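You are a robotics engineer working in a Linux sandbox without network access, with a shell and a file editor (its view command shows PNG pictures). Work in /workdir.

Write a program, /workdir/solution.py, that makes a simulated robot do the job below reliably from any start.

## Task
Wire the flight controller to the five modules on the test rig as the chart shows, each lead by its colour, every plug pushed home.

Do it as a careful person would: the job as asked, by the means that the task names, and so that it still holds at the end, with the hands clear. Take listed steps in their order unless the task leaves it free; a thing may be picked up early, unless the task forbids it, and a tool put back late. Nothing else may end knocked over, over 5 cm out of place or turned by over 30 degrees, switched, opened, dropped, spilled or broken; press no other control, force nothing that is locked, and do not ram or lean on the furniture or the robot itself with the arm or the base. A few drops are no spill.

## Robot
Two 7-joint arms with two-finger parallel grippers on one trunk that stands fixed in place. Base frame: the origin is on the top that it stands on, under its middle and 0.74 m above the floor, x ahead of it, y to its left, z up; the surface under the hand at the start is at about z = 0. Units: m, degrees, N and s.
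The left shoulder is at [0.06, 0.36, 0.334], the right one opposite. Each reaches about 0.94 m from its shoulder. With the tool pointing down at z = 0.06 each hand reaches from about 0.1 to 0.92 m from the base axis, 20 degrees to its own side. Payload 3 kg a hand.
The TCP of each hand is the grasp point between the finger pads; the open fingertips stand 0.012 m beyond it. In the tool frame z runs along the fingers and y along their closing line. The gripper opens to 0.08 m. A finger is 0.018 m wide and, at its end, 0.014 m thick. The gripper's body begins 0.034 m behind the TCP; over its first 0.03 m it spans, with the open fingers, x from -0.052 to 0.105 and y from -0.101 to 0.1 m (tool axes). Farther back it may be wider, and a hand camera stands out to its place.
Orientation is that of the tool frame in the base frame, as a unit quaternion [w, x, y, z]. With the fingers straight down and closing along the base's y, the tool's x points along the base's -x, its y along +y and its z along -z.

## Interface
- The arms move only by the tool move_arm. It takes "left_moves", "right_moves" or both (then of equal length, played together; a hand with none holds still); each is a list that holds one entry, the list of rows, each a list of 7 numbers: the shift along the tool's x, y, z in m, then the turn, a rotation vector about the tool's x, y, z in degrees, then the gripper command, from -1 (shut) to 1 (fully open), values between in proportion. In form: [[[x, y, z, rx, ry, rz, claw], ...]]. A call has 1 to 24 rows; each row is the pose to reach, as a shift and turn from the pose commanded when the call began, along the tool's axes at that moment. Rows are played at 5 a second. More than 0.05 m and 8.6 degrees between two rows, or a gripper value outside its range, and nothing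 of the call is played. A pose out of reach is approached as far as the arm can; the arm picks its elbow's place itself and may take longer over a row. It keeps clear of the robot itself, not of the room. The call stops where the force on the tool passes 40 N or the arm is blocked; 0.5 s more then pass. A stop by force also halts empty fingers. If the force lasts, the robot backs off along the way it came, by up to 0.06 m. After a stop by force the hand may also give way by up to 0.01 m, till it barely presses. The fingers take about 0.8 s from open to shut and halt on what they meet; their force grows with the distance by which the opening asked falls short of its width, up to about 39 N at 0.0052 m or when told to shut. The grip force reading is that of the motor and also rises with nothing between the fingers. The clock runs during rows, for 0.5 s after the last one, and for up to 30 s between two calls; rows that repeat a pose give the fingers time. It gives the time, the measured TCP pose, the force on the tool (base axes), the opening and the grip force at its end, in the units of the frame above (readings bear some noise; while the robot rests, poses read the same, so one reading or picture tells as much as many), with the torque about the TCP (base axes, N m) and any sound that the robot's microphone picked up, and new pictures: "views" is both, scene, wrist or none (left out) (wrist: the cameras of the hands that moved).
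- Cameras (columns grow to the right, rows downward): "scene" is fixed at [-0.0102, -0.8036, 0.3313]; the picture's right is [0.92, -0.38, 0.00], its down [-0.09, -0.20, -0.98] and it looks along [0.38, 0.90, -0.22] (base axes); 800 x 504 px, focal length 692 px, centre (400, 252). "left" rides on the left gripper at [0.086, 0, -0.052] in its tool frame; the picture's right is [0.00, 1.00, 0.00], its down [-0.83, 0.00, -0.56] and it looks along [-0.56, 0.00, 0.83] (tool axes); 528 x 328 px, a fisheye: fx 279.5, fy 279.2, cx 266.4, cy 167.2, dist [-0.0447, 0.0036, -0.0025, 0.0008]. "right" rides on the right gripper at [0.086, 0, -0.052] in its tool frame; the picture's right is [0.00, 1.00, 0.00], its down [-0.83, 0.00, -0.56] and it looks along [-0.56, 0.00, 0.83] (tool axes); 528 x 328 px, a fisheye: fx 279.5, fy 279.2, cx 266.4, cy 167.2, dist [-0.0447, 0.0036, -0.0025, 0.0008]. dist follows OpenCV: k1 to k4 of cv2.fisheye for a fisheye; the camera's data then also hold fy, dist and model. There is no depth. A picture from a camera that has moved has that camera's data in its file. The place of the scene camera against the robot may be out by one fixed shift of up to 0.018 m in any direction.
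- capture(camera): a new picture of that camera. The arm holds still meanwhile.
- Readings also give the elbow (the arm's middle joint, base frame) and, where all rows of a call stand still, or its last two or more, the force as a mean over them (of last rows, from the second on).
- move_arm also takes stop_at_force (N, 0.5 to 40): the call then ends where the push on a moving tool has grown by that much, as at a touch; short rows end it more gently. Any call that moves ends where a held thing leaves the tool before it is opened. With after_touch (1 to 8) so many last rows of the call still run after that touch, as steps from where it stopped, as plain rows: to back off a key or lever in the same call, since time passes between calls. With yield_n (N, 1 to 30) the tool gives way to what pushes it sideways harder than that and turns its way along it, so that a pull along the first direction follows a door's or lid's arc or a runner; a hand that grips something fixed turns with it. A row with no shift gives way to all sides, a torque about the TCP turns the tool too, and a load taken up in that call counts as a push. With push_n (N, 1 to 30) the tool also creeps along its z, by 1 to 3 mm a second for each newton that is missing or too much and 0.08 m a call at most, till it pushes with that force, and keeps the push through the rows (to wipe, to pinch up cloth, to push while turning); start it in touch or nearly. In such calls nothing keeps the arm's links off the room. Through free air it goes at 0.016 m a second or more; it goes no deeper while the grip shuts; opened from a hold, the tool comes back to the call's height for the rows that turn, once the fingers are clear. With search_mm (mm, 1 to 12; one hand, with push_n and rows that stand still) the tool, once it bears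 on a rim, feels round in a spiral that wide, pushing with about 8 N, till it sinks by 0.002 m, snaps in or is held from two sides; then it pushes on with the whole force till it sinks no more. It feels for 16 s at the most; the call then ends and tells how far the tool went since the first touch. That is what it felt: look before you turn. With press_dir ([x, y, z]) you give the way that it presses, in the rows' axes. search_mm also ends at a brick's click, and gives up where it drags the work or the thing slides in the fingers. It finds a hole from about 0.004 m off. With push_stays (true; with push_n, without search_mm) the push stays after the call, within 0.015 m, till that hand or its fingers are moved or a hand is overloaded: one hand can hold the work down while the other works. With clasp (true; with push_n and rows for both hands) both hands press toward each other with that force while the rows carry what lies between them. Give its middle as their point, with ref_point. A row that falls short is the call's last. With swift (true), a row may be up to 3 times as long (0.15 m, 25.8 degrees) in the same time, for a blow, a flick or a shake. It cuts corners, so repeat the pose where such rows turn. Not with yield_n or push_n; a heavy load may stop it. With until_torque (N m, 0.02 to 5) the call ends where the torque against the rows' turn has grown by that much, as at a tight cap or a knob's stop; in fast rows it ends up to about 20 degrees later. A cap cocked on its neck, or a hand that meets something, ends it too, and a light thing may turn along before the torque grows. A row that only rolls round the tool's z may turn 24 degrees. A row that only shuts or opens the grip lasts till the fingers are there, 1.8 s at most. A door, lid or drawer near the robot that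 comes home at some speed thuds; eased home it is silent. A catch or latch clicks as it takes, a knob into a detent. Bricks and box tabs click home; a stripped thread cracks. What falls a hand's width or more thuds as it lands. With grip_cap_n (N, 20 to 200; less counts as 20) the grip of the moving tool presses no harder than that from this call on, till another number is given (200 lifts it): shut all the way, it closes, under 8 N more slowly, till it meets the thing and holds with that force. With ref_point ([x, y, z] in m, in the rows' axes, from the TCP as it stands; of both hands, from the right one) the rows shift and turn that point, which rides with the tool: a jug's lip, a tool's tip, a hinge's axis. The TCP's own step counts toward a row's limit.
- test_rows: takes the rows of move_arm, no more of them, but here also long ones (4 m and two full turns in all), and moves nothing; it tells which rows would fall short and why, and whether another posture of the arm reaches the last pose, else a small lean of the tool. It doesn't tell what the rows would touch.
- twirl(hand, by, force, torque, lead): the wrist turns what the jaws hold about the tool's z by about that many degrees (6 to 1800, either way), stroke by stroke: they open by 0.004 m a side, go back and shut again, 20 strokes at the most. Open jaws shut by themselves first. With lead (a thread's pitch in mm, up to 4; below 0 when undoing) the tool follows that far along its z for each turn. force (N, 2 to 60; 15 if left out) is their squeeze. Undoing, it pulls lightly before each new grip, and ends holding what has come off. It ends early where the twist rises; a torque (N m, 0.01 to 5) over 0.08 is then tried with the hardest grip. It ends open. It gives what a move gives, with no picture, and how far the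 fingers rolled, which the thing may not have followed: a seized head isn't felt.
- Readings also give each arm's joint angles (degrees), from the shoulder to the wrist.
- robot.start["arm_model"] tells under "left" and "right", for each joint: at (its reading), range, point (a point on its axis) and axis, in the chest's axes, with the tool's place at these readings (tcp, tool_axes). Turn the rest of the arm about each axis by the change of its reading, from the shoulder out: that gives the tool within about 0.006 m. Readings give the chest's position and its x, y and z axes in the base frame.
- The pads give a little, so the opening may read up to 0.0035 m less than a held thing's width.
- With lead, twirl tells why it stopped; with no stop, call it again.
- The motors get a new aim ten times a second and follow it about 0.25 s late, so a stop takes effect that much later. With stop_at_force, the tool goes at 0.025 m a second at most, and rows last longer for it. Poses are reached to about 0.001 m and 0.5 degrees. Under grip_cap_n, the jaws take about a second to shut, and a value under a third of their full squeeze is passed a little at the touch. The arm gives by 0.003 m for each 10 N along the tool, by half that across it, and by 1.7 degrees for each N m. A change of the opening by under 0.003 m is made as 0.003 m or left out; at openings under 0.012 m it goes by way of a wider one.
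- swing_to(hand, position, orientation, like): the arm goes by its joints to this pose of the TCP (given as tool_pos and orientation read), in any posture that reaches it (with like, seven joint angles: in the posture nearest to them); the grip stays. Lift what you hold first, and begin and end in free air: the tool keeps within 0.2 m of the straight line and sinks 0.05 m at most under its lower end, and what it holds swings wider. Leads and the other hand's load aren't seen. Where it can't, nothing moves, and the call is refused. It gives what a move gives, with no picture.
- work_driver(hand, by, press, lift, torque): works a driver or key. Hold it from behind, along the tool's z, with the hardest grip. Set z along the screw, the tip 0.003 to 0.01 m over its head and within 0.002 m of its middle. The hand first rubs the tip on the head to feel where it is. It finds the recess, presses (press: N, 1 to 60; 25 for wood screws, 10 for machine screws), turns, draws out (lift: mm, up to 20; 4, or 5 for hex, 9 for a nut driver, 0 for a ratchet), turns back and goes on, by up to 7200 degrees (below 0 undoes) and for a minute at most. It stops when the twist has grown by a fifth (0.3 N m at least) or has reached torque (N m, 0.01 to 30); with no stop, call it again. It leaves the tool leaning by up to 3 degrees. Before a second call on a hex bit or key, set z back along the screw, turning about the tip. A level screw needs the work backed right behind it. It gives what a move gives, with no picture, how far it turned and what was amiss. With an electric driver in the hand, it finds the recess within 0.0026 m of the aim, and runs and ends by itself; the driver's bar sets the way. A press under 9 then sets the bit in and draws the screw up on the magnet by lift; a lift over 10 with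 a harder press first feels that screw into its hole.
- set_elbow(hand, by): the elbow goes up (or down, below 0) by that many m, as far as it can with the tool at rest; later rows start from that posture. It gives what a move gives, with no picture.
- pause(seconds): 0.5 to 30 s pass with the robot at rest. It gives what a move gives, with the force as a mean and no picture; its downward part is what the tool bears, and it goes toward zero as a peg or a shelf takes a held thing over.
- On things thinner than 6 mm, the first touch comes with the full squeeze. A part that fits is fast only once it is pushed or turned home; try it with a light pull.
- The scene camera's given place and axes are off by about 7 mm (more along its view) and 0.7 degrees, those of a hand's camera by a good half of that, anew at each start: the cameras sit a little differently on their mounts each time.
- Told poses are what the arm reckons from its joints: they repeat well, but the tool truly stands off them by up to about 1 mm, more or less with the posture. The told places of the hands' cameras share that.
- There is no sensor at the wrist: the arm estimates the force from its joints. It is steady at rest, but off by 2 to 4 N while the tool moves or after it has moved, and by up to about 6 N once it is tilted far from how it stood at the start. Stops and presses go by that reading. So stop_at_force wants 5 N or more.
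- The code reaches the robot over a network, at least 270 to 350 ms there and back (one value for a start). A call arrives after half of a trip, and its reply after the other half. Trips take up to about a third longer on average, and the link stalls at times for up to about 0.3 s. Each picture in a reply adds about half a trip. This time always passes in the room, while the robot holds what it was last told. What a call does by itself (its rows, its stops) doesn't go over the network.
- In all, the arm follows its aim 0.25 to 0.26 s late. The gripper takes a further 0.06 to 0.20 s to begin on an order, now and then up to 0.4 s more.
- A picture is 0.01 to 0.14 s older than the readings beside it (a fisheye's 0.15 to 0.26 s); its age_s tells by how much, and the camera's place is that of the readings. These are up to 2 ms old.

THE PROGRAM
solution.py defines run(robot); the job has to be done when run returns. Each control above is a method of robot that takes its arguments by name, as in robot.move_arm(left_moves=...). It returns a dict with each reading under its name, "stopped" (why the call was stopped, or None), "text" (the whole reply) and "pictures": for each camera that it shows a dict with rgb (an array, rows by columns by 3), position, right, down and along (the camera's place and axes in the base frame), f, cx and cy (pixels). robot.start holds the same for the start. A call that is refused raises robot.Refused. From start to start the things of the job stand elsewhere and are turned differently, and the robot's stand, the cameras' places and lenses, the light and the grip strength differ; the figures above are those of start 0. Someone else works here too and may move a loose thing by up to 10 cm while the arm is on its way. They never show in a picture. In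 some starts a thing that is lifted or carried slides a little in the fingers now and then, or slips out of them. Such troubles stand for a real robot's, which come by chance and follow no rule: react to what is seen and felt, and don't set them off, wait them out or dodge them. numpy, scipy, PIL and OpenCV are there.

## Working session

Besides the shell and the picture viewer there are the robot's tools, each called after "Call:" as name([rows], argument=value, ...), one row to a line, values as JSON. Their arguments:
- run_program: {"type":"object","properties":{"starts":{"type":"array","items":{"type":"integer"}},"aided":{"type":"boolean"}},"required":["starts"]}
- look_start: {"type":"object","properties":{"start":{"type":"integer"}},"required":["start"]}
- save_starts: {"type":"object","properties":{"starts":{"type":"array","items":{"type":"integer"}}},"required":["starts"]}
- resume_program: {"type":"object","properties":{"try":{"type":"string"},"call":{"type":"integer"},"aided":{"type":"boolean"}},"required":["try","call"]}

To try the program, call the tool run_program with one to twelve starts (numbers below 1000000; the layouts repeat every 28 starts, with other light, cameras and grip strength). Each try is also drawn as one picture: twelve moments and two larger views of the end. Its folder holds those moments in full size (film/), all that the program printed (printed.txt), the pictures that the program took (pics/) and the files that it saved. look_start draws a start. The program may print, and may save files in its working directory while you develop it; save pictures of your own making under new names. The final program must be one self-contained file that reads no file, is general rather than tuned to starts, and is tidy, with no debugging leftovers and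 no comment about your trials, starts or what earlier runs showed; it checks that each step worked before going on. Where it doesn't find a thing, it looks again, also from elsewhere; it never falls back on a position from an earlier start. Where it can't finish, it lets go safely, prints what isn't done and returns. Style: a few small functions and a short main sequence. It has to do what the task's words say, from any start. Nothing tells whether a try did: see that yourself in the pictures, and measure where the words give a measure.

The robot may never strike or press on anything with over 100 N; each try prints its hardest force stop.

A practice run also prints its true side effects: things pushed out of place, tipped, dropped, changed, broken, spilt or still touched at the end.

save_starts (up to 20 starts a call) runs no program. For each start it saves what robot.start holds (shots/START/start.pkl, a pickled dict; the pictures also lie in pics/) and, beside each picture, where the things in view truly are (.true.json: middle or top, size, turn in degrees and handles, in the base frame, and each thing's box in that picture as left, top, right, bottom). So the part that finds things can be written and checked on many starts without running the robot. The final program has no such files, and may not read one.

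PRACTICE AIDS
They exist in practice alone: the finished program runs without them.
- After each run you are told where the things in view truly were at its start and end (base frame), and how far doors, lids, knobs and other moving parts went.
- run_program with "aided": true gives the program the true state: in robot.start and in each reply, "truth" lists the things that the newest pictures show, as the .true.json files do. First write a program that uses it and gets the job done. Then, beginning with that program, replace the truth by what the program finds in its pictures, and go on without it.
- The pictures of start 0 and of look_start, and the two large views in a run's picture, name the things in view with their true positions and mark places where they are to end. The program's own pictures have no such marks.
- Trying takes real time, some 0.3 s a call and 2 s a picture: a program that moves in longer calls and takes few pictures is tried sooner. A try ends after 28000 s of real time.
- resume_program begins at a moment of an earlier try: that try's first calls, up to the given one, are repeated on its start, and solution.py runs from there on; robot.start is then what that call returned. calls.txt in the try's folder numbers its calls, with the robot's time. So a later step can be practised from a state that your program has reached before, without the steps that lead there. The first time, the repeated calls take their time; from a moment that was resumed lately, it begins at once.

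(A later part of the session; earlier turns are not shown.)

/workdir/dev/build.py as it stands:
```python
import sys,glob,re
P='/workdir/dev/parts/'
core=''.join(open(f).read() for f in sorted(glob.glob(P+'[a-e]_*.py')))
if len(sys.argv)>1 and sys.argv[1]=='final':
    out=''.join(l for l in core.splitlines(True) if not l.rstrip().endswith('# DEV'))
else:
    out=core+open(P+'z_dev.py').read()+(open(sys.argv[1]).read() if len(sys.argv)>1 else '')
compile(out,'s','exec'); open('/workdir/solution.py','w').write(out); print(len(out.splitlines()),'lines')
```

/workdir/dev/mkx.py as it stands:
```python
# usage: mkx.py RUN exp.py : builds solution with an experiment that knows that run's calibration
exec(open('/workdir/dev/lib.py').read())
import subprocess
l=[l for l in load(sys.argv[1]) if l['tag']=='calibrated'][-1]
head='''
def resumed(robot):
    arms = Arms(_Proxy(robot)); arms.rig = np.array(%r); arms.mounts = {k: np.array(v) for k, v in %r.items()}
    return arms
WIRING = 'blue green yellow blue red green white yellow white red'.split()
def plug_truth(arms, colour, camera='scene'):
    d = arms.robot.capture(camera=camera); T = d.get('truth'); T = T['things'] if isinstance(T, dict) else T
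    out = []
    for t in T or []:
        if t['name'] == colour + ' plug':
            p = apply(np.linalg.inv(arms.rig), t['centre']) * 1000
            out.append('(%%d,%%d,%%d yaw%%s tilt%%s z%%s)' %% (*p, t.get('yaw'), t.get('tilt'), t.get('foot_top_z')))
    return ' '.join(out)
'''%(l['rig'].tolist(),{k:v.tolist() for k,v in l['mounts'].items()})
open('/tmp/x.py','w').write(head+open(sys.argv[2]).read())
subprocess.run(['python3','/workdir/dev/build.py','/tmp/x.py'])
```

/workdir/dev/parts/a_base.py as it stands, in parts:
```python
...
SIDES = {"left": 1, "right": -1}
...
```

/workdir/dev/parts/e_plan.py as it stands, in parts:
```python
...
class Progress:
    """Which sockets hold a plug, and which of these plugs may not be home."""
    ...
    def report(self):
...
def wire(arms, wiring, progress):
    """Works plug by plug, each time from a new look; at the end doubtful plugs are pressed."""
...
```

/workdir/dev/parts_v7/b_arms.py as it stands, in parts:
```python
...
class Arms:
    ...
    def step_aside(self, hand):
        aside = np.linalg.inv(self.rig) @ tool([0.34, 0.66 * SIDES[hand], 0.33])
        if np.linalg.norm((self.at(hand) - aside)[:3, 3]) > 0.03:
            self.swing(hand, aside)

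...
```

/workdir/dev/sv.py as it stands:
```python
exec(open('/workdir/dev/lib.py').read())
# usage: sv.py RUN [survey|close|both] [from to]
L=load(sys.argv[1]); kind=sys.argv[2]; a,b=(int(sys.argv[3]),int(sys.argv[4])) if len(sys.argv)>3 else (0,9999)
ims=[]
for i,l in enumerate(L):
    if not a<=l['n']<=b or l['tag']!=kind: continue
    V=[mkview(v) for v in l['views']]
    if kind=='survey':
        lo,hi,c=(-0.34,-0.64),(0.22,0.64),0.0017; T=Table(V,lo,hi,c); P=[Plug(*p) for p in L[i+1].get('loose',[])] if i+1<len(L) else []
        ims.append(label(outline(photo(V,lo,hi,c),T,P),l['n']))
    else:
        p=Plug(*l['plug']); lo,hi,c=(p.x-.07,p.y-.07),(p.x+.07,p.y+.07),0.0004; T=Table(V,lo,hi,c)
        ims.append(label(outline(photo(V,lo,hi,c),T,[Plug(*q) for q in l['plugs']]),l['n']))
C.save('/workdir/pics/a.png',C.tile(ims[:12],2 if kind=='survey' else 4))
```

```bash
cd /workdir; grep -a " survey " runs/030_start153/notes.txt | tail -7 | cut -c1-90; sed -n 660,672p runs/030_start153/calls.txt; cat > dev/x_crept.py <<'E'
def run(robot):
    arms = resumed(robot); _ST['arms'] = arms
    progress = Progress(); arms.latched = 10; progress.first_outs[7][0] = 0.026
    wire(arms, WIRING, progress)
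    progress.report()
    for hand in SIDES: arms.step_aside(hand)
E
python3 dev/mkx.py 030_start153 dev/x_crept.py
```

```text
499 survey outs:(27 26.5 27 27 None 28.5 28 29 27 None) latched:8 J:18 -4 -5 132 6 81 10 |
542 survey outs:(27 26.5 27.5 27.5 27 29 28 29 27.5 None) latched:9 J:14 -4 -1 132 6 81 10
556 survey outs:(28.5 30.5 31.5 30.5 31.5 32.5 31 33.5 29.5 None) latched:9 J:-13 -30 24 1
578 survey outs:(28 27 29 29 28.5 28.5 28.5 31 27.5 None) latched:9 J:39 -15 -18 137 5 83 
605 survey outs:(26.5 26.5 27.5 27 27 28.5 28 29.5 27.5 None) latched:9 J:16 -3 -3 131 6 8
631 survey outs:(28.5 31 32 31 31.5 32 29.5 35 29 None) latched:9 J:-8 -29 19 155 12 68 1 
668 survey outs:(26.5 26.5 28 27.5 27 29 28 32 27.5 29) latched:10 J:16 -4 -3 132 6 81 11 
660 1900.8 s move_arm
661 1903.8 s move_arm
662 1905.0 s move_arm
663 1907.0 s move_arm
664 1908.6 s swing_to
665 1912.3 s swing_to
666 1914.9 s move_arm
667 1918.7 s move_arm
668 1921.8 s move_arm
669 1925.8 s swing_to
670 1927.7 s swing_to
1394 lines
```

Call:
resume_program(try="030_start153", call=663)

```text
start 153: the program ran to its end; ended at 1983 s after 34 calls; force stops 1, the hardest at 40 N; side effects: none; picture: runs/032_start153/film.png
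truly, at the start (base frame, m): yellow lead middle [0.222, -0.196, 0.003]; yellow plug middle [0.329, -0.133, 0.007], turned -84.0 degrees; yellow plug middle [0.339, -0.237, 0.007], turned -84.0 degrees; blue lead middle [0.179, 0.183, 0.003]; blue plug middle [0.289, 0.239, 0.007], turned -87.0 degrees; blue plug middle [0.293, 0.136, 0.007], turned -91.0 degrees; red lead middle [0.216, 0.066, 0.004]; red plug middle [0.34, 0.087, 0.007], turned -106.0 degrees; red plug middle [0.31, -0.013, 0.008], turned -105.0 degrees; green lead middle [0.256, -0.328, 0.003]; green plug middle [0.367, -0.273, 0.007], turned -89.0 degrees; green plug middle [0.37, -0.377, 0.007], turned -89.0 degrees; white lead middle [0.301, -0.041, 0.003]; white plug middle [0.42, -0.007, 0.007], turned -99.0 degrees; white plug middle [0.404, -0.109, 0.007], turned -99.0 degrees; wiring chart middle [0.664, -0.09, 0.133], turned -90.0 degrees
truly, at the end (base frame, m): yellow lead middle [0.366, -0.131, 0.017]; yellow plug middle [0.452, 0.005, 0.036], turned -89.0 degrees; yellow plug middle [0.452, -0.235, 0.036], turned -90.0 degrees; blue lead middle [0.35, 0.069, 0.015]; blue plug middle [0.452, 0.17, 0.036], turned -90.0 degrees; blue plug middle [0.452, -0.035, 0.036], turned -90.0 degrees; red lead middle [0.375, -0.23, 0.019]; red plug middle [0.452, -0.075, 0.036], turned -89.0 degrees; red plug middle [0.452, -0.385, 0.036], turned -91.0 degrees; green lead middle [0.35, -0.015, 0.014]; green plug middle [0.452, 0.085, 0.036], turned -89.0 degrees; green plug middle [0.452, -0.115, 0.036], turned -90.0 degrees; white lead middle [0.347, -0.231, 0.012]; white plug middle [0.451, -0.156, 0.036], turned -88.0 degrees; white plug middle [0.452, -0.31, 0.036], turned -90.0 degrees
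[32] All five leads are plugged in.
```

```bash
cd /workdir; cut -c1-170 runs/032_start153/notes.txt
```

```text
  5 survey outs:(26.6 26.4 27.7 26.7 27 28.4 27.6 31.8 27.4 28.5) latched:10 J:15 -4 -2 132 6 80 10 | -16 -4 6 132 -5 81 -8 t:1921
  7 again index:7 out:31.8
 12 push depth:3.48 force:[-4.6 0.405 0.6] snap:False
 13 push depth:4.57 force:[-8.3 1.91 -0.7] snap:False
 14 push depth:5.75 force:[-10.2 1.51 1.1] snap:False
 15 push depth:5.82 force:[-15.5 4.22 2.7] snap:False
 16 push depth:5.88 force:[-19.6 3.02 3] snap:False
 17 push depth:5.97 force:[-22.6 2.73 1.9] snap:False
 18 push depth:6.03 force:[-28.7 2.53 2.8] snap:False
 19 push depth:6.5 force:[-32 1.54 2.6] snap:False
 20    ! move_arm stopped in row 3 (left hand): the force on the tool passed its limit at 40 N (the readings are from after the stop); the commanded pose is now the measu
 20 push depth:6.7 force:[0.0993 -0.6 -0.3] snap:False
 21 relax force:[-0.301 -0.7 -0.2]
 22 relax force:[-0.401 -0.6 -0.2]
 32 survey outs:(27 26 27.1 26.7 26.8 28.2 28 29.1 27.3 29) latched:10 J:15 -4 -3 132 6 81 10 | -17 -4 6 133 -5 81 -8 t:1976
 32 PRINT All five leads are plugged in.
```

```bash
cd /workdir; cp -r dev/parts dev/parts_v8; python3 dev/build.py
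```

```text
1375 lines
```

Call:
run_program(starts=[160,161,162,163,165,170,181,182,184,187,178,172])

```text
start 160: the program ran to its end; ended at 1690 s after 577 calls; force stops 0; side effects: none; picture: runs/033_start160/film.png
truly, at the start (base frame, m): yellow lead middle [0.208, -0.106, 0.004]; yellow plug middle [0.311, -0.033, 0.007], turned -76.0 degrees; yellow plug middle [0.326, -0.135, 0.007], turned -80.0 degrees; blue lead middle [0.344, 0.354, 0.003]; blue plug middle [0.468, 0.347, 0.007], turned -118.0 degrees; blue plug middle [0.419, 0.255, 0.007], turned -118.0 degrees; red lead middle [0.249, 0.096, 0.003]; red plug middle [0.343, 0.177, 0.007], turned -74.0 degrees; red plug middle [0.371, 0.077, 0.007], turned -74.0 degrees; green lead middle [0.253, -0.312, 0.003]; green plug middle [0.376, -0.306, 0.007], turned -112.0 degrees; green plug middle [0.338, -0.402, 0.007], turned -112.0 degrees; white lead middle [0.252, -0.03, 0.003]; white plug middle [0.361, 0.029, 0.007], turned -87.0 degrees; white plug middle [0.366, -0.075, 0.007], turned -87.0 degrees; wiring chart middle [0.665, -0.069, 0.133], turned -89.0 degrees
truly, at the end (base frame, m): yellow lead middle [0.356, -0.067, 0.016]; yellow plug middle [0.452, 0.055, 0.036], turned -90.0 degrees; yellow plug middle [0.452, -0.185, 0.036], turned -91.0 degrees; blue lead middle [0.357, 0.098, 0.024]; blue plug middle [0.452, 0.22, 0.036], turned 90.0 degrees; blue plug middle [0.452, 0.015, 0.036], turned -90.0 degrees; red lead middle [0.374, -0.181, 0.022]; red plug middle [0.452, -0.025, 0.036], turned -90.0 degrees; red plug middle [0.452, -0.335, 0.036], turned -90.0 degrees; green lead middle [0.351, 0.043, 0.014]; green plug middle [0.452, 0.135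, 0.036], turned -89.0 degrees; green plug middle [0.452, -0.065, 0.036], turned -90.0 degrees; white lead middle [0.346, -0.183, 0.013]; white plug middle [0.452, -0.105, 0.036], turned -90.0 degrees; white plug middle [0.452, -0.26, 0.036], turned -90.0 degrees
[375] Trying again: the fingers did not close on the green plug's sides.
[577] All five leads are plugged in.
clock 1689.8 calls 577

start 161: the program ran to its end; ended at 1928 s after 676 calls; force stops 0; side effects: none; picture: runs/033_start161/film.png
truly, at the start (base frame, m): yellow lead middle [0.237, -0.293, 0.003]; yellow plug middle [0.353, -0.249, 0.007], turned -94.0 degrees; yellow plug middle [0.346, -0.352, 0.007], turned -94.0 degrees; blue lead middle [0.236, 0.241, 0.003]; blue plug middle [0.358, 0.221, 0.007], turned -124.0 degrees; blue plug middle [0.3, 0.135, 0.007], turned -124.0 degrees; red lead middle [0.294, -0.023, 0.004]; red plug middle [0.393, 0.046, 0.007], turned -80.0 degrees; red plug middle [0.416, -0.056, 0.007], turned -85.0 degrees; green lead middle [0.218, -0.485, 0.003]; green plug middle [0.309, -0.4, 0.007], turned -72.0 degrees; green plug middle [0.341, -0.498, 0.007], turned -72.0 degrees; white lead middle [0.255, -0.042, 0.003]; white plug middle [0.376, -0.017, 0.007], turned -99.0 degrees; white plug middle [0.354, -0.117, 0.007], turned -102.0 degrees; wiring chart middle [0.666, -0.141, 0.133], turned -91.0 degrees
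truly, at the end (base frame, m): yellow lead middle [0.356, -0.164, 0.014]; yellow plug middle [0.452, -0.045, 0.036], turned -90.0 degrees; yellow plug middle [0.452, -0.285, 0.036], turned -91.0 degrees; blue lead middle [0.35, 0.014, 0.016]; blue plug middle [0.452, 0.12, 0.035], turned -90.0 degrees; blue plug middle [0.452, -0.085, 0.036], turned -91.0 degrees; red lead middle [0.374, -0.278, 0.021]; red plug middle [0.452, -0.125, 0.036], turned -89.0 degrees; red plug middle [0.452, -0.435, 0.035], turned -90.0 degrees; green lead middle [0.42, -0.051, 0.028]; green plug middle [0.452, 0.035, 0.036], turned 89.0 degrees; green plug middle [0.452, -0.165, 0.036], turned 90.0 degrees; white lead middle [0.346, -0.283, 0.014]; white plug middle [0.452, -0.205, 0.036], turned -90.0 degrees; white plug middle [0.452, -0.36, 0.036], turned -90.0 degrees
[266] Trying again: the green plug sits at a bad angle in the fingers.
[290] Trying again: the fingers did not close on the green plug's sides.
[388] Trying again: the green plug sits at a bad angle in the fingers.
[676] All five leads are plugged in.
clock 1927.4 calls 676

start 162: the program ran to its end; ended at 1683 s after 593 calls; force stops 0; side effects: none; picture: runs/033_start162/film.png
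truly, at the start (base frame, m): yellow lead middle [0.23, -0.142, 0.003]; yellow plug middle [0.292, -0.035, 0.007], turned -55.0 degrees; yellow plug middle [0.352, -0.12, 0.007], turned -55.0 degrees; blue lead middle [0.248, 0.276, 0.003]; blue plug middle [0.362, 0.325, 0.007], turned -91.0 degrees; blue plug middle [0.359, 0.221, 0.007], turned -91.0 degrees; red lead middle [0.251, 0.212, 0.004]; red plug middle [0.353, 0.283, 0.007], turned -80.0 degrees; red plug middle [0.371, 0.18, 0.007], turned -81.0 degrees; green lead middle [0.265, -0.305, 0.003]; green plug middle [0.364, -0.23, 0.007], turned -78.0 degrees; green plug middle [0.386, -0.332, 0.007], turned -78.0 degrees; white lead middle [0.251, 0.048, 0.003]; white plug middle [0.347, 0.126, 0.007], turned -76.0 degrees; white plug middle [0.373, 0.025, 0.007], turned -76.0 degrees; wiring chart middle [0.664, 0.068, 0.133], turned -90.0 degrees
truly, at the end (base frame, m): yellow lead middle [0.356, 0.036, 0.014]; yellow plug middle [0.452, 0.155, 0.036], turned -90.0 degrees; yellow plug middle [0.452, -0.085, 0.036], turned -90.0 degrees; blue lead middle [0.35, 0.212, 0.017]; blue plug middle [0.452, 0.32, 0.036], turned -90.0 degrees; blue plug middle [0.452, 0.115, 0.036], turned -90.0 degrees; red lead middle [0.374, -0.081, 0.023]; red plug middle [0.452, 0.075, 0.036], turned -90.0 degrees; red plug middle [0.452, -0.235, 0.036], turned -90.0 degrees; green lead middle [0.35, 0.137, 0.014]; green plug middle [0.452, 0.235, 0.036], turned -89.0 degrees; green plug middle [0.452, 0.035, 0.036], turned -90.0 degrees; white lead middle [0.345, -0.075, 0.015]; white plug middle [0.452, -0.005, 0.036], turned -90.0 degrees; white plug middle [0.452, -0.16, 0.036], turned -91.0 degrees
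[593] All five leads are plugged in.
clock 1683.3 calls 593

start 163: the program ran to its end; ended at 1569 s after 549 calls; force stops 0; side effects: none; picture: runs/033_start163/film.png
truly, at the start (base frame, m): yellow lead middle [0.228, -0.03, 0.003]; yellow plug middle [0.321, 0.052, 0.007], turned -74.0 degrees; yellow plug middle [0.35, -0.048, 0.007], turned -74.0 degrees; blue lead middle [0.298, 0.412, 0.003]; blue plug middle [0.421, 0.424, 0.007], turned -109.0 degrees; blue plug middle [0.387, 0.326, 0.007], turned -109.0 degrees; red lead middle [0.281, 0.252, 0.003]; red plug middle [0.402, 0.279, 0.007], turned -102.0 degrees; red plug middle [0.38, 0.177, 0.007], turned -102.0 degrees; green lead middle [0.312, -0.327, 0.003]; green plug middle [0.411, -0.253, 0.007], turned -78.0 degrees; green plug middle [0.433, -0.355, 0.007], turned -78.0 degrees; white lead middle [0.266, 0.041, 0.004]; white plug middle [0.352, 0.13, 0.007], turned -69.0 degrees; white plug middle [0.389, 0.033, 0.007], turned -69.0 degrees; wiring chart middle [0.669, 0.05, 0.133], turned -90.0 degrees
truly, at the end (base frame, m): yellow lead middle [0.356, 0.036, 0.014]; yellow plug middle [0.452, 0.155, 0.036], turned -89.0 degrees; yellow plug middle [0.452, -0.085, 0.036], turned -91.0 degrees; blue lead middle [0.355, 0.203, 0.021]; blue plug middle [0.452, 0.32, 0.036], turned 90.0 degrees; blue plug middle [0.452, 0.115, 0.036], turned -90.0 degrees; red lead middle [0.373, -0.079, 0.023]; red plug middle [0.452, 0.075, 0.036], turned -90.0 degrees; red plug middle [0.452, -0.235, 0.036], turned -91.0 degrees; green lead middle [0.355, 0.113, 0.028]; green plug middle [0.452, 0.235, 0.036], turned 90.0 degrees; green plug middle [0.452, 0.035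, 0.036], turned -89.0 degrees; white lead middle [0.345, -0.087, 0.015]; white plug middle [0.452, -0.005, 0.036], turned -90.0 degrees; white plug middle [0.452, -0.16, 0.036], turned -90.0 degrees
[549] All five leads are plugged in.
clock 1568.6 calls 549

start 165: the program ran to its end; ended at 2967 s after 1151 calls; force stops 1, the hardest at 40 N; side effects: none; picture: runs/033_start165/film.png
truly, at the start (base frame, m): yellow lead middle [0.237, -0.244, 0.004]; yellow plug middle [0.36, -0.209, 0.007], turned -97.0 degrees; yellow plug middle [0.335, -0.312, 0.007], turned -96.0 degrees; blue lead middle [0.204, 0.178, 0.003]; blue plug middle [0.328, 0.174, 0.007], turned -117.0 degrees; blue plug middle [0.281, 0.081, 0.007], turned -117.0 degrees; red lead middle [0.27, -0.076, 0.003]; red plug middle [0.36, 0.007, 0.007], turned -70.0 degrees; red plug middle [0.393, -0.088, 0.007], turned -77.0 degrees; green lead middle [0.26, -0.343, 0.003]; green plug middle [0.382, -0.365, 0.007], turned -124.0 degrees; green plug middle [0.322, -0.45, 0.007], turned -124.0 degrees; white lead middle [0.265, -0.087, 0.004]; white plug middle [0.398, -0.038, 0.007], turned -88.0 degrees; white plug middle [0.352, -0.15, 0.007], turned -89.0 degrees; wiring chart middle [0.669, -0.1, 0.133], turned -90.0 degrees
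truly, at the end (base frame, m): yellow lead middle [0.357, -0.111, 0.014]; yellow plug middle [0.452, 0.005, 0.036], turned -90.0 degrees; yellow plug middle [0.452, -0.235, 0.036], turned -91.0 degrees; blue lead middle [0.35, 0.063, 0.017]; blue plug middle [0.452, 0.17, 0.036], turned -90.0 degrees; blue plug middle [0.452, -0.035, 0.036], turned -90.0 degrees; red lead middle [0.372, -0.228, 0.019]; red plug middle [0.452, -0.075, 0.036], turned -90.0 degrees; red plug middle [0.451, -0.384, 0.035], turned -95.0 degrees; green lead middle [0.35, -0.014, 0.015]; green plug middle [0.452, 0.085, 0.036], turned -89.0 degrees; green plug middle [0.452, -0.115, 0.036], turned -91.0 degrees; white lead middle [0.385, -0.234, 0.032]; white plug middle [0.452, -0.31, 0.036], turned 90.0 degrees; white plug middle [0.452, -0.155, 0.036], turned 90.0 degrees
[136] Trying again: something was in the way of the fingers.
[153] Trying again: something was in the way of the fingers.
[194] Trying again: the white lead offers no hold.
[210] Trying again: something was in the way of the fingers.
[227] Trying again: something was in the way of the fingers.
[626] Trying again: the hand did not get to where the lead goes.
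[662] Trying again: the white plug sits at a bad angle in the fingers.
[760] Trying again: the hand did not get to where the lead goes.
[783] Trying again: the fingers did not close on the white plug's sides.
[805] Trying again: the fingers did not close on the cord.
[827] Trying again: the fingers did not close on the white plug's sides.
[849] Trying again: the fingers did not close on the white plug's sides.
[858] Trying again: the white lead offers no hold.
[889] Trying again: the fingers did not close on the white plug's sides.
[913] Trying again: the white plug lies too near the rig.
[962] Trying again: the fingers did not close on the white plug's sides.
[984] Trying again: the fingers did not close on the white plug's sides.
[1040] Trying again: the white plug sits at a bad angle in the fingers.
[1136] All five leads are plugged in.
clock 2967.1 calls 1136

start 170: the program ran to its end; ended at 1762 s after 619 calls; force stops 0; side effects: none; picture: runs/033_start170/film.png
truly, at the start (base frame, m): yellow lead middle [0.207, -0.174, 0.004]; yellow plug middle [0.33, -0.188, 0.007], turned -121.0 degrees; yellow plug middle [0.276, -0.276, 0.007], turned -123.0 degrees; blue lead middle [0.239, 0.099, 0.004]; blue plug middle [0.352, 0.149, 0.007], turned -91.0 degrees; blue plug middle [0.351, 0.045, 0.007], turned -91.0 degrees; red lead middle [0.266, 0.057, 0.003]; red plug middle [0.383, 0.1, 0.007], turned -93.0 degrees; red plug middle [0.374, -0.004, 0.007], turned -95.0 degrees; green lead middle [0.245, -0.303, 0.003]; green plug middle [0.363, -0.265, 0.007], turned -97.0 degrees; green plug middle [0.351, -0.368, 0.007], turned -97.0 degrees; white lead middle [0.275, -0.117, 0.003]; white plug middle [0.374, -0.043,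 0.007], turned -78.0 degrees; white plug middle [0.395, -0.145, 0.007], turned -78.0 degrees; wiring chart middle [0.669, -0.1, 0.133], turned -90.0 degrees
truly, at the end (base frame, m): yellow lead middle [0.356, -0.113, 0.015]; yellow plug middle [0.452, 0.005, 0.036], turned -89.0 degrees; yellow plug middle [0.452, -0.235, 0.036], turned -91.0 degrees; blue lead middle [0.35, 0.063, 0.017]; blue plug middle [0.452, 0.17, 0.036], turned -90.0 degrees; blue plug middle [0.452, -0.035, 0.036], turned -90.0 degrees; red lead middle [0.374, -0.228, 0.022]; red plug middle [0.452, -0.075, 0.036], turned -89.0 degrees; red plug middle [0.452, -0.385, 0.036], turned -90.0 degrees; green lead middle [0.35, -0.018, 0.015]; green plug middle [0.452, 0.085, 0.036], turned -90.0 degrees; green plug middle [0.452, -0.115, 0.036], turned -90.0 degrees; white lead middle [0.346, -0.234, 0.014]; white plug middle [0.452, -0.155, 0.036], turned -90.0 degrees; white plug middle [0.452, -0.31, 0.036], turned -90.0 degrees
[525] Trying again: the red plug lies too near the rig.
[547] Trying again: the fingers did not close on the red plug's sides.
[619] All five leads are plugged in.
clock 1762.2 calls 619

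start 181: the program ran to its end; ended at 2155 s after 773 calls; force stops 0; side effects: none; picture: runs/033_start181/film.png
truly, at the start (base frame, m): yellow lead middle [0.222, -0.196, 0.003]; yellow plug middle [0.329, -0.133, 0.007], turned -84.0 degrees; yellow plug middle [0.339, -0.237, 0.007], turned -84.0 degrees; blue lead middle [0.179, 0.183, 0.003]; blue plug middle [0.289, 0.239, 0.007], turned -87.0 degrees; blue plug middle [0.293, 0.136, 0.007], turned -91.0 degrees; red lead middle [0.216, 0.066, 0.004]; red plug middle [0.34, 0.087, 0.007], turned -106.0 degrees; red plug middle [0.31, -0.013, 0.008], turned -105.0 degrees; green lead middle [0.256, -0.328, 0.003]; green plug middle [0.367, -0.273, 0.007], turned -89.0 degrees; green plug middle [0.37, -0.377, 0.007], turned -89.0 degrees; white lead middle [0.301, -0.041, 0.003]; white plug middle [0.42, -0.007, 0.007], turned -99.0 degrees; white plug middle [0.404, -0.109, 0.007], turned -99.0 degrees; wiring chart middle [0.664, -0.09, 0.133], turned -90.0 degrees
truly, at the end (base frame, m): yellow lead middle [0.356, -0.114, 0.014]; yellow plug middle [0.452, 0.005, 0.036], turned -90.0 degrees; yellow plug middle [0.452, -0.235, 0.036], turned -91.0 degrees; blue lead middle [0.349, 0.063, 0.019]; blue plug middle [0.452, 0.17, 0.036], turned -90.0 degrees; blue plug middle [0.452, -0.035, 0.036], turned -90.0 degrees; red lead middle [0.379, -0.224, 0.048]; red plug middle [0.452, -0.075, 0.036], turned -90.0 degrees; red plug middle [0.452, -0.385, 0.037], turned 90.0 degrees; green lead middle [0.349, -0.015, 0.015]; green plug middle [0.452, 0.085, 0.036], turned -89.0 degrees; green plug middle [0.452, -0.115, 0.036], turned -91.0 degrees; white lead middle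 [0.345, -0.236, 0.015]; white plug middle [0.452, -0.155, 0.036], turned -90.0 degrees; white plug middle [0.452, -0.31, 0.036], turned -90.0 degrees
[458] Trying again: the lead slipped out of the fingers.
[552] Trying again: the red plug lies too near the rig.
[581] Trying again: the fingers did not close on the red plug's sides.
[633] Trying again: the hand did not get to where the lead goes.
[773] All five leads are plugged in.
clock 2155.0 calls 773

start 182: the program ran to its end; ended at 2115 s after 755 calls; force stops 0; side effects: none; picture: runs/033_start182/film.png
truly, at the start (base frame, m): yellow lead middle [0.218, -0.205, 0.003]; yellow plug middle [0.317, -0.129, 0.007], turned -77.0 degrees; yellow plug middle [0.339, -0.231, 0.007], turned -77.0 degrees; blue lead middle [0.233, 0.208, 0.004]; blue plug middle [0.314, 0.307, 0.007], turned -61.0 degrees; blue plug middle [0.35, 0.213, 0.007], turned -59.0 degrees; red lead middle [0.282, 0.114, 0.004]; red plug middle [0.395, 0.165, 0.007], turned -90.0 degrees; red plug middle [0.394, 0.06, 0.007], turned -91.0 degrees; green lead middle [0.261, -0.4, 0.003]; green plug middle [0.371, -0.343, 0.007], turned -87.0 degrees; green plug middle [0.376, -0.447, 0.007], turned -87.0 degrees; white lead middle [0.281, -0.064, 0.003]; white plug middle [0.388, -0.026, 0.007], turned -87.0 degrees; white plug middle [0.394, -0.13, 0.007], turned -87.0 degrees; wiring chart middle [0.669, -0.05, 0.133], turned -90.0 degrees
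truly, at the end (base frame, m): yellow lead middle [0.356, -0.062, 0.014]; yellow plug middle [0.452, 0.055, 0.036], turned -89.0 degrees; yellow plug middle [0.452, -0.185, 0.036], turned -91.0 degrees; blue lead middle [0.349, 0.115, 0.019]; blue plug middle [0.452, 0.015, 0.036], turned 90.0 degrees; blue plug middle [0.452, 0.22, 0.036], turned 90.0 degrees; red lead middle [0.375, -0.181, 0.018]; red plug middle [0.452, -0.025, 0.036], turned -90.0 degrees; red plug middle [0.452, -0.335, 0.036], turned -92.0 degrees; green lead middle [0.35, 0.034, 0.015]; green plug middle [0.452, 0.135, 0.036], turned -89.0 degrees; green plug middle [0.452, -0.065, 0.036], turned -91.0 degrees; white lead middle [0.37, -0.198, 0.023]; white plug middle [0.452, -0.105, 0.036], turned 91.0 degrees; white plug middle [0.452, -0.26, 0.036], turned 89.0 degrees
[185] Trying again: the white plug sits at a bad angle in the fingers.
[206] Trying again: the fingers did not close on the white plug's sides.
[427] Trying again: the green plug sits at a bad angle in the fingers.
[579] Trying again: the fingers did not close on the blue plug's sides.
[603] Trying again: the fingers did not close on the blue plug's sides.
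[755] All five leads are plugged in.
clock 2114.4 calls 755

start 184: the program ran to its end; ended at 1759 s after 619 calls; force stops 0; side effects: none; picture: runs/033_start184/film.png
truly, at the start (base frame, m): yellow lead middle [0.264, -0.345, 0.003]; yellow plug middle [0.361, -0.269, 0.007], turned -77.0 degrees; yellow plug middle [0.385, -0.37, 0.007], turned -77.0 degrees; blue lead middle [0.279, 0.2, 0.003]; blue plug middle [0.398, 0.233, 0.007], turned -99.0 degrees; blue plug middle [0.381, 0.131, 0.007], turned -99.0 degrees; red lead middle [0.278, -0.013, 0.003]; red plug middle [0.362, 0.078, 0.007], turned -67.0 degrees; red plug middle [0.402, -0.018, 0.007], turned -67.0 degrees; green lead middle [0.249, -0.489, 0.003]; green plug middle [0.366, -0.447, 0.007], turned -95.0 degrees; green plug middle [0.357, -0.55, 0.007], turned -95.0 degrees; white lead middle [0.258, -0.187, 0.003]; white plug middle [0.359, -0.116, 0.007], turned -80.0 degrees; white plug middle [0.378, -0.218, 0.007], turned -80.0 degrees; wiring chart middle [0.664, -0.13, 0.133], turned -89.0 degrees
truly, at the end (base frame, m): yellow lead middle [0.359, -0.154, 0.019]; yellow plug middle [0.452, -0.045, 0.036], turned -90.0 degrees; yellow plug middle [0.452, -0.285, 0.036], turned 89.0 degrees; blue lead middle [0.35, 0.012, 0.017]; blue plug middle [0.452, 0.12, 0.036], turned -90.0 degrees; blue plug middle [0.452, -0.085, 0.036], turned -90.0 degrees; red lead middle [0.373, -0.278, 0.026]; red plug middle [0.452, -0.125, 0.036], turned -90.0 degrees; red plug middle [0.452, -0.435, 0.035], turned -90.0 degrees; green lead middle [0.349, -0.066, 0.015]; green plug middle [0.452, 0.035, 0.036], turned -89.0 degrees; green plug middle [0.452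, -0.165, 0.036], turned -90.0 degrees; white lead middle [0.345, -0.285, 0.016]; white plug middle [0.452, -0.205, 0.036], turned -90.0 degrees; white plug middle [0.452, -0.36, 0.036], turned -90.0 degrees
[393] Trying again: the white plug sits at a bad angle in the fingers.
[498] Trying again: the fingers did not close on the blue plug's sides.
[619] All five leads are plugged in.
clock 1758.7 calls 619

start 187: the program ran to its end; ended at 1796 s after 633 calls; force stops 0; side effects: none; picture: runs/033_start187/film.png
truly, at the start (base frame, m): yellow lead middle [0.22, -0.177, 0.003]; yellow plug middle [0.33, -0.122, 0.007], turned -88.0 degrees; yellow plug middle [0.333, -0.226, 0.007], turned -88.0 degrees; blue lead middle [0.268, 0.246, 0.003]; blue plug middle [0.347, 0.342, 0.007], turned -64.0 degrees; blue plug middle [0.392, 0.248, 0.007], turned -64.0 degrees; red lead middle [0.253, 0.109, 0.003]; red plug middle [0.367, 0.159, 0.007], turned -91.0 degrees; red plug middle [0.365, 0.055, 0.007], turned -91.0 degrees; green lead middle [0.275, -0.384, 0.003]; green plug middle [0.382, -0.322, 0.007], turned -85.0 degrees; green plug middle [0.392, -0.425, 0.007], turned -85.0 degrees; white lead middle [0.291, -0.06, 0.003]; white plug middle [0.397, 0.0, 0.007], turned -83.0 degrees; white plug middle [0.409, -0.103, 0.007], turned -83.0 degrees; wiring chart middle [0.667, 0.003, 0.133], turned -90.0 degrees
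truly, at the end (base frame, m): yellow lead middle [0.356, -0.064, 0.015]; yellow plug middle [0.452, 0.055, 0.036], turned -89.0 degrees; yellow plug middle [0.452, -0.185, 0.036], turned -90.0 degrees; blue lead middle [0.35, 0.114, 0.016]; blue plug middle [0.452, 0.22, 0.036], turned -90.0 degrees; blue plug middle [0.452, 0.015, 0.036], turned -90.0 degrees; red lead middle [0.373, -0.18, 0.024]; red plug middle [0.452, -0.025, 0.036], turned -90.0 degrees; red plug middle [0.452, -0.335, 0.036], turned -90.0 degrees; green lead middle [0.35, 0.037, 0.014]; green plug middle [0.452, 0.135, 0.036], turned -89.0 degrees; green plug middle [0.452, -0.065, 0.036], turned -90.0 degrees; white lead middle [0.345, -0.181, 0.015]; white plug middle [0.452, -0.105, 0.036], turned -90.0 degrees; white plug middle [0.452, -0.26, 0.036], turned -90.0 degrees
[214] Trying again: the fingers did not close on the white plug's sides.
[238] Trying again: the fingers did not close on the white plug's sides.
[633] All five leads are plugged in.
clock 1795.5 calls 633

start 178: the program ran to its end; ended at 1692 s after 581 calls; force stops 0; side effects: none; picture: runs/033_start178/film.png
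truly, at the start (base frame, m): yellow lead middle [0.247, -0.141, 0.004]; yellow plug middle [0.331, -0.05, 0.007], turned -67.0 degrees; yellow plug middle [0.37, -0.146, 0.007], turned -68.0 degrees; blue lead middle [0.35, 0.324, 0.003]; blue plug middle [0.473, 0.311, 0.007], turned -121.0 degrees; blue plug middle [0.42, 0.221, 0.007], turned -121.0 degrees; red lead middle [0.254, 0.088, 0.003]; red plug middle [0.338, 0.178, 0.007], turned -68.0 degrees; red plug middle [0.377, 0.082, 0.007], turned -68.0 degrees; green lead middle [0.26, -0.301, 0.003]; green plug middle [0.38, -0.331, 0.007], turned -129.0 degrees; green plug middle [0.315, -0.412, 0.007], turned -129.0 degrees; white lead middle [0.224, -0.041, 0.003]; white plug middle [0.35, 0.013, 0.007], turned -90.0 degrees; white plug middle [0.321, -0.097, 0.007], turned -84.0 degrees; wiring chart middle [0.669, -0.05, 0.133], turned -90.0 degrees
truly, at the end (base frame, m): yellow lead middle [0.356, -0.065, 0.015]; yellow plug middle [0.452, 0.055, 0.036], turned -89.0 degrees; yellow plug middle [0.452, -0.185, 0.036], turned -91.0 degrees; blue lead middle [0.352, 0.105, 0.022]; blue plug middle [0.452, 0.22, 0.036], turned 91.0 degrees; blue plug middle [0.452, 0.015, 0.036], turned -90.0 degrees; red lead middle [0.374, -0.179, 0.025]; red plug middle [0.452, -0.025, 0.036], turned -90.0 degrees; red plug middle [0.452, -0.335, 0.036], turned -91.0 degrees; green lead middle [0.353, 0.052, 0.022]; green plug middle [0.452, 0.135, 0.036], turned -89.0 degrees; green plug middle [0.452, -0.065, 0.036], turned 90.0 degrees; white lead middle [0.346, -0.183, 0.013]; white plug middle [0.452, -0.105, 0.036], turned -90.0 degrees; white plug middle [0.452, -0.26, 0.036], turned -90.0 degrees
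[581] All five leads are plugged in.
clock 1692.0 calls 581

start 172: the program ran to its end; ended at 2095 s after 764 calls; force stops 0; side effects: none; picture: runs/033_start172/film.png
truly, at the start (base frame, m): yellow lead middle [0.189, -0.147, 0.003]; yellow plug middle [0.312, -0.129, 0.007], turned -106.0 degrees; yellow plug middle [0.282, -0.23, 0.007], turned -108.0 degrees; blue lead middle [0.243, 0.237, 0.003]; blue plug middle [0.346, 0.305, 0.007], turned -81.0 degrees; blue plug middle [0.362, 0.202, 0.007], turned -81.0 degrees; red lead middle [0.228, 0.093, 0.003]; red plug middle [0.336, 0.153, 0.007], turned -86.0 degrees; red plug middle [0.343, 0.049, 0.007], turned -86.0 degrees; green lead middle [0.275, -0.272, 0.003]; green plug middle [0.397, -0.289, 0.007], turned -124.0 degrees; green plug middle [0.341, -0.377, 0.007], turned -123.0 degrees; white lead middle [0.288, -0.096, 0.003]; white plug middle [0.361, -0.063, 0.007], turned -62.0 degrees; white plug middle [0.41, -0.154, 0.007], turned -62.0 degrees; wiring chart middle [0.667, -0.081, 0.133], turned -91.0 degrees
truly, at the end (base frame, m): yellow lead middle [0.357, -0.059, 0.016]; yellow plug middle [0.452, 0.055, 0.036], turned -89.0 degrees; yellow plug middle [0.452, -0.185, 0.036], turned -90.0 degrees; blue lead middle [0.35, 0.113, 0.016]; blue plug middle [0.452, 0.22, 0.036], turned -90.0 degrees; blue plug middle [0.452, 0.015, 0.036], turned -90.0 degrees; red lead middle [0.375, -0.18, 0.02]; red plug middle [0.452, -0.025, 0.036], turned -90.0 degrees; red plug middle [0.452, -0.335, 0.036], turned -90.0 degrees; green lead middle [0.351, 0.032, 0.013]; green plug middle [0.452, 0.135, 0.036], turned -90.0 degrees; green plug middle [0.452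, -0.065, 0.036], turned -90.0 degrees; white lead middle [0.386, -0.136, 0.029]; white plug middle [0.452, -0.26, 0.036], turned 89.0 degrees; white plug middle [0.452, -0.105, 0.036], turned -90.0 degrees
[116] Trying again: the hand did not get to where the lead goes.
[163] Trying again: something was in the way of the fingers.
[180] Trying again: something was in the way of the fingers.
[221] Trying again: the white lead offers no hold.
[268] Trying again: the white lead offers no hold.
[538] Trying again: the white plug sits at a bad angle in the fingers.
[642] Trying again: the fingers did not close on the blue plug's sides.
[764] All five leads are plugged in.
clock 2094.5 calls 764
```

```bash
cd /workdir; python3 dev/tl.py 033_start165 | cut -c1-210
```

```text
35 .......... L0 $0.9 b(-184,182,-26) L/-10/0 >130,440 ^-170,410
65 .......... L0 $5.7 r(-106,107,19) R/4/0 >130,-440 ^-170,-410
95 .......... L0 $2.8 g(-84,-265,-33) R/-10/12 >130,-510 ^-170,-480
125 .......... L0 $4.8 w(-101,-81,33) R/-10/0 >130,-560 ^-170,-530 crowd[0 0.27] !f [133>-101,-81,18 short7 F0,1,1] => something was in the way of the fi
142 .......... L0 $6.8 w(-99,-82,31) R/-10/-12 >130,-560 ^-170,-530 crowd[0 0.28] !f [150>-101,-81,18 short8 F1,1,2] => something was in the way of the fi
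159 .......... L0 REFUSED !reach(meet the other arm) [165>-226,-155,330 short28 F0,2,1] REFUSED !reach(meet the other arm) [167>-226,-155,330 short28 F0,1,0] REFUSED !reach(meet the other arm) [169>-226,-155,33
199 .......... L0 $8.3 w(-101,-82,36) R/-10/0 >130,-560 ^-170,-530 crowd[0 0.23] !f [207>-101,-82,18 short7 F0,0,8] => something was in the way of the fi
216 .......... L0 $10.1 w(-99,-82,34) R/-20/-12 >130,-560 ^-170,-530 crowd[0 0.21] !f [224>-98,-81,19 short8 F1,0,5] => something was in the way of the fi
233 .......... L0 p3.2
259 .......... L0 $2.1 y(-133,-213,-3) L/4/0 >130,510 ^-170,480
289 .......... L0 $0.3 y(133,513,25) L/12/0 7 ^-140,105 b1.95 SNAP7/-17.2
332 .......#.. L1 $0.8 y(-133,102,70) R/12/0 2 b1.8 SNAP5/-10.1 SNAP1/-13.7 SNAP1/-22.4
367 ..#....#.. L2 $0.7 g(134,-511,-24) R/12/0 1 ^-215,-15 b2.4 SNAP5/-10.5 SNAP1/-14.1 SNAP1/-19.9
410 .##....#.. L3 $0.9 g(-215,-20,-81) L/12/0 5 b2.25 SNAP5/-12.2 SNAP1/-19.2
445 .##..#.#.. L4 $0.3 b(134,442,28) L/12/0 3 ^-125,271 b1.65 SNAP6/-14.1 SNAP1/-16.9 SNAP1/-23.2
489 .###.#.#.. L5 $0.6 b(-116,269,53) R/25/0 0 b2.25 SNAP5/-12.5 SNAP1/-15.7 SNAP1/-21.5
525 ####.#.#.. L6 $6 r(135,-442,-21) R/12/0 4 ^-95,-205 b3.9 SNAP6/-14.6 SNAP1/-18.9
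568 ######.#.. L7 $5.5 r(-88,-190,-58) R/0/25 9 b4.8 nohole nohole nohole SNAP6/-12.6 SNAP1/-19.9
605 ######.#.# L8 $6.9 w(-105,-141,34) R/0/0 6 ^-125,-270 crowd[0.24 0] !f [619>-110,-363,480 short403 F8,5,-7] !f [621>-218,-15,75 short131 F8,-3,-2] => the hand did not get to where the 
632 ######.#.# L8 $6.8 w(-121,-111,42) R/0/0 6 ^-125,-250 crowd[0.22 0] held(0.3,-0.6,8.4) nohole !f [658>-98,-155,13 short4 F2,-1,1] => the white plug sits at a bad angle
668 ######.#.# L8 p2.1
695 ######.#.# L8 $4.2 w(-205,-30,10) L/0/0 6 ^-185,-90 b3.15 nohole SNAP7/-17.8
739 ########.# L9 $2.4 w(-205,-104,-179) L/22/0 8 !reach(s at the shoulder)) [752>-55,-210,75 short53 F1,1,1] !reach(s at the shoulder)) [755>-102,-150,75 short27 F0,1,0] !reach(s at the shoulder)) [759>-98,-17
767 ########.# L9 $9.1 w(-99,-181,126) L/14/-180 >-95,-150 crowd[0.24 0] !!40N g12.9 => the fingers did not close on the w
789 ########.# L9 p0.0 => the fingers did not close on the c
811 ########.# L9 $9 w(-96,-201,133) L/14/-180 >-95,-150 crowd[0.18 0] g21.3 => the fingers did not close on the w
833 ########.# L9 $9.2 w(-109,-221,161) L/4/-180 >-95,-150 crowd[0 0.27] g20.6 => the fingers did not close on the w
855 ########.# L9 => the white lead offers no hold.
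864 ########.# L9 $14.9 w(-103,-214,154) R/-20/-180 >-95,-90 e-0.005 g20.3 => the fingers did not close on the w tests-5
895 ########.# L9 $6.9 w(-102,-208,-66) R/22/0 8 b10.8 => the white plug lies too near the r tests-6
919 ########.# L9 p2.1 !f [936>-93,-142,17 short11 F0,0,0]
946 ########.# L9 $7.3 w(-128,-161,101) L/4/-180 >-95,-170 g20.3 => the fingers did not close on the w
968 ########.# L9 $8.9 w(-160,-170,110) L/4/-180 >-95,-150 crowd[0 0.24] g21.0 => the fingers did not close on the w
990 ########.# L9 p2.4
1017 ########.# L9 $3.2 w(-157,9,-178) L/22/0 8 b9.45 crowd[0.21 0.26] held(0.9,-1.35,7.2) !f [1036>-102,-150,16 short6 F0,2,1] => the white plug sits at a bad angle
1046 ########.# L9 $0.7 w(-99,-155,-27) L/22/0 8 crowd[0.05 0] SNAP6/-11.3 SNAP1/-16.9 SNAP1/-22.9
1083 ########## L10
1109 ########## L10
1134 ########## L10 => All five leads are plugged in.
```

```bash
cd /workdir; cat dev/cv.py; python3 dev/tl.py 033_start172 | cut -c1-210 | head -14; python3 dev/tl.py 033_start181 420 999| cut -c1-210; python3 dev/sv.py 033_start165 survey 30 240
```

```text
exec(open('/workdir/dev/lib.py').read())
# usage: cv.py RUN:n ... : the close view before call n, with the fingers' places
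ims=[]
for a in sys.argv[1:]:
    r,n=a.split(':'); L=[l for l in load(r) if l['n']<=int(n)]
    l=[l for l in L if l['tag']=='close'][-1]; V=[mkview(v) for v in l['views']]
    p=Plug(*l['plug']); lo,hi,c=(p.x-.05,p.y-.05),(p.x+.05,p.y+.05),0.0003; T=Table(V,lo,hi,c)
    ims.append(label(outline(photo(V,lo,hi,c),T,[Plug(*q) for q in l['plugs']]),a[4:]))
C.save('/workdir/pics/a.png',C.tile(ims,4))
35 .......... L0 $1 b(-102,252,8) L/-20/0 >130,440 ^-170,410
65 .......... L0 $3.3 r(-121,99,4) L/4/0 >130,510 ^-170,480
95 .......... L0 $1.6 y(-155,-78,-16) R/-20/0 >130,-440 ^-170,-410 !f [108>-155,-411,480 short121 F1,0,-1] !f [112>-124,-294,22 short6 F1,1,2] => the hand did not get to where the 
122 .......... L0 $6.1 y(-152,-280,-42) R/-20/25 >130,-440 ^-170,-410 crowd[0 0.26] !f [142>131,-440,15 short3 F0,0,0]
152 .......... L0 $4.6 g(-66,-235,-33) R/4/12 >130,-520 ^-170,-490 crowd[0 0.21] !f [160>-68,-234,17 short9 F0,1,0] => something was in the way of the fi
169 .......... L0 $6.6 g(-65,-235,-31) R/4/12 >130,-520 ^-170,-490 crowd[0 0.22] !f [177>-68,-234,17 short9 F0,0,-2] => something was in the way of the fi
186 .......... L0 p3.2
213 .......... L0 $11.1 => the white lead offers no hold. tests-1
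227 .......... L0 $10.4 !reach(e arm is stretched) [230>-45,-306,150 short41 F1,1,1] !reach(e arm is stretched) [240>-45,-306,150 short42 F0,1,1] tests-5
265 .......... L0 => the white lead offers no hold.
274 .......... L0 $11.4 !reach(e arm is stretched) [277>-47,-305,150 short41 F3,0,0] w(-165,-154,95) R/-20/-25 >130,-520 ^-170,-490 crowd[0.12 0] !f [300>131,-520,15 short3 F0,1,2] tests-2
310 .......... L0 $2.5 g(-162,-231,-11) L/0/0 5 ^-125,185 crowd[0.19 0] SNAP6/-9.9 SNAP1/-17.9
352 .....#.... L1 $0.6 g(-131,204,53) R/12/0 1 SNAP6/-12.5 SNAP1/-19.4
387 .#...#.... L2 $0.7 y(138,-441,-35) R/12/0 2 ^-125,-135 b6.45 SNAP6/-16.5 SNAP1/-22.4
 SNAP6/-9.1 SNAP1/-14.8 SNAP1/-22.2
443 .###.####. L7 $0.6 b(-116,283,53) R/25/0 0 !stopped in row 2 (right hand): the held thing left the tool [455>-121,277,75 short0 F1,2,0] => the lead slipped out of the finger
464 .###.####. L7 $2.5 b(-114,286,57) R/25/-12 0 nohole SNAP6/-9.8 SNAP1/-15.7 SNAP1/-20.4
501 ####.####. L8 $11 r(-197,-373,134) R/25/0 4 ^-95,-165 nohole SNAP5/-10.1 SNAP1/-15.8 SNAP1/-22.5
545 #########. L9 $14.6 r(-98,-212,79) L/14/-25 >-95,-165 => the red plug lies too near the rig tests-1
558 #########. L9
563 #########. L9 $7.2 r(-96,-208,-46) R/0/12 9 b? crowd[0.01 0.03] g2.2 !reach(s at the shoulder)) [580>-118,-234,98 short34 F1,0,1] !reach(s at the shoulder)) [581>-118,-234,98 short34 F1,0,1] => the fingers 
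589 #########. L9 p5.0
616 #########. L9 $none p2.8 !f [629>-133,224,18 short34 F6,2,0] => the hand did not get to where the 
639 #########. L9 $8.6 r(-44,296,34) R/22/-25 9 crowd[0 0.06] heard: pop !reach(s at the shoulder)) held(0.3,0.75,9.8) nohole nohole nohole !f feel-5.07 nohole SNAP6/-12.9 SNAP1/-20.8
683 .######### L9 $0.9 b(-23,270,21) R/25/-21 0 b1.2 SNAP5/-8.5 SNAP1/-12.1 SNAP1/-16.4 SNAP1/-23.1
721 ########## L10
746 ########## L10
771 ########## L10 => All five leads are plugged in.
```

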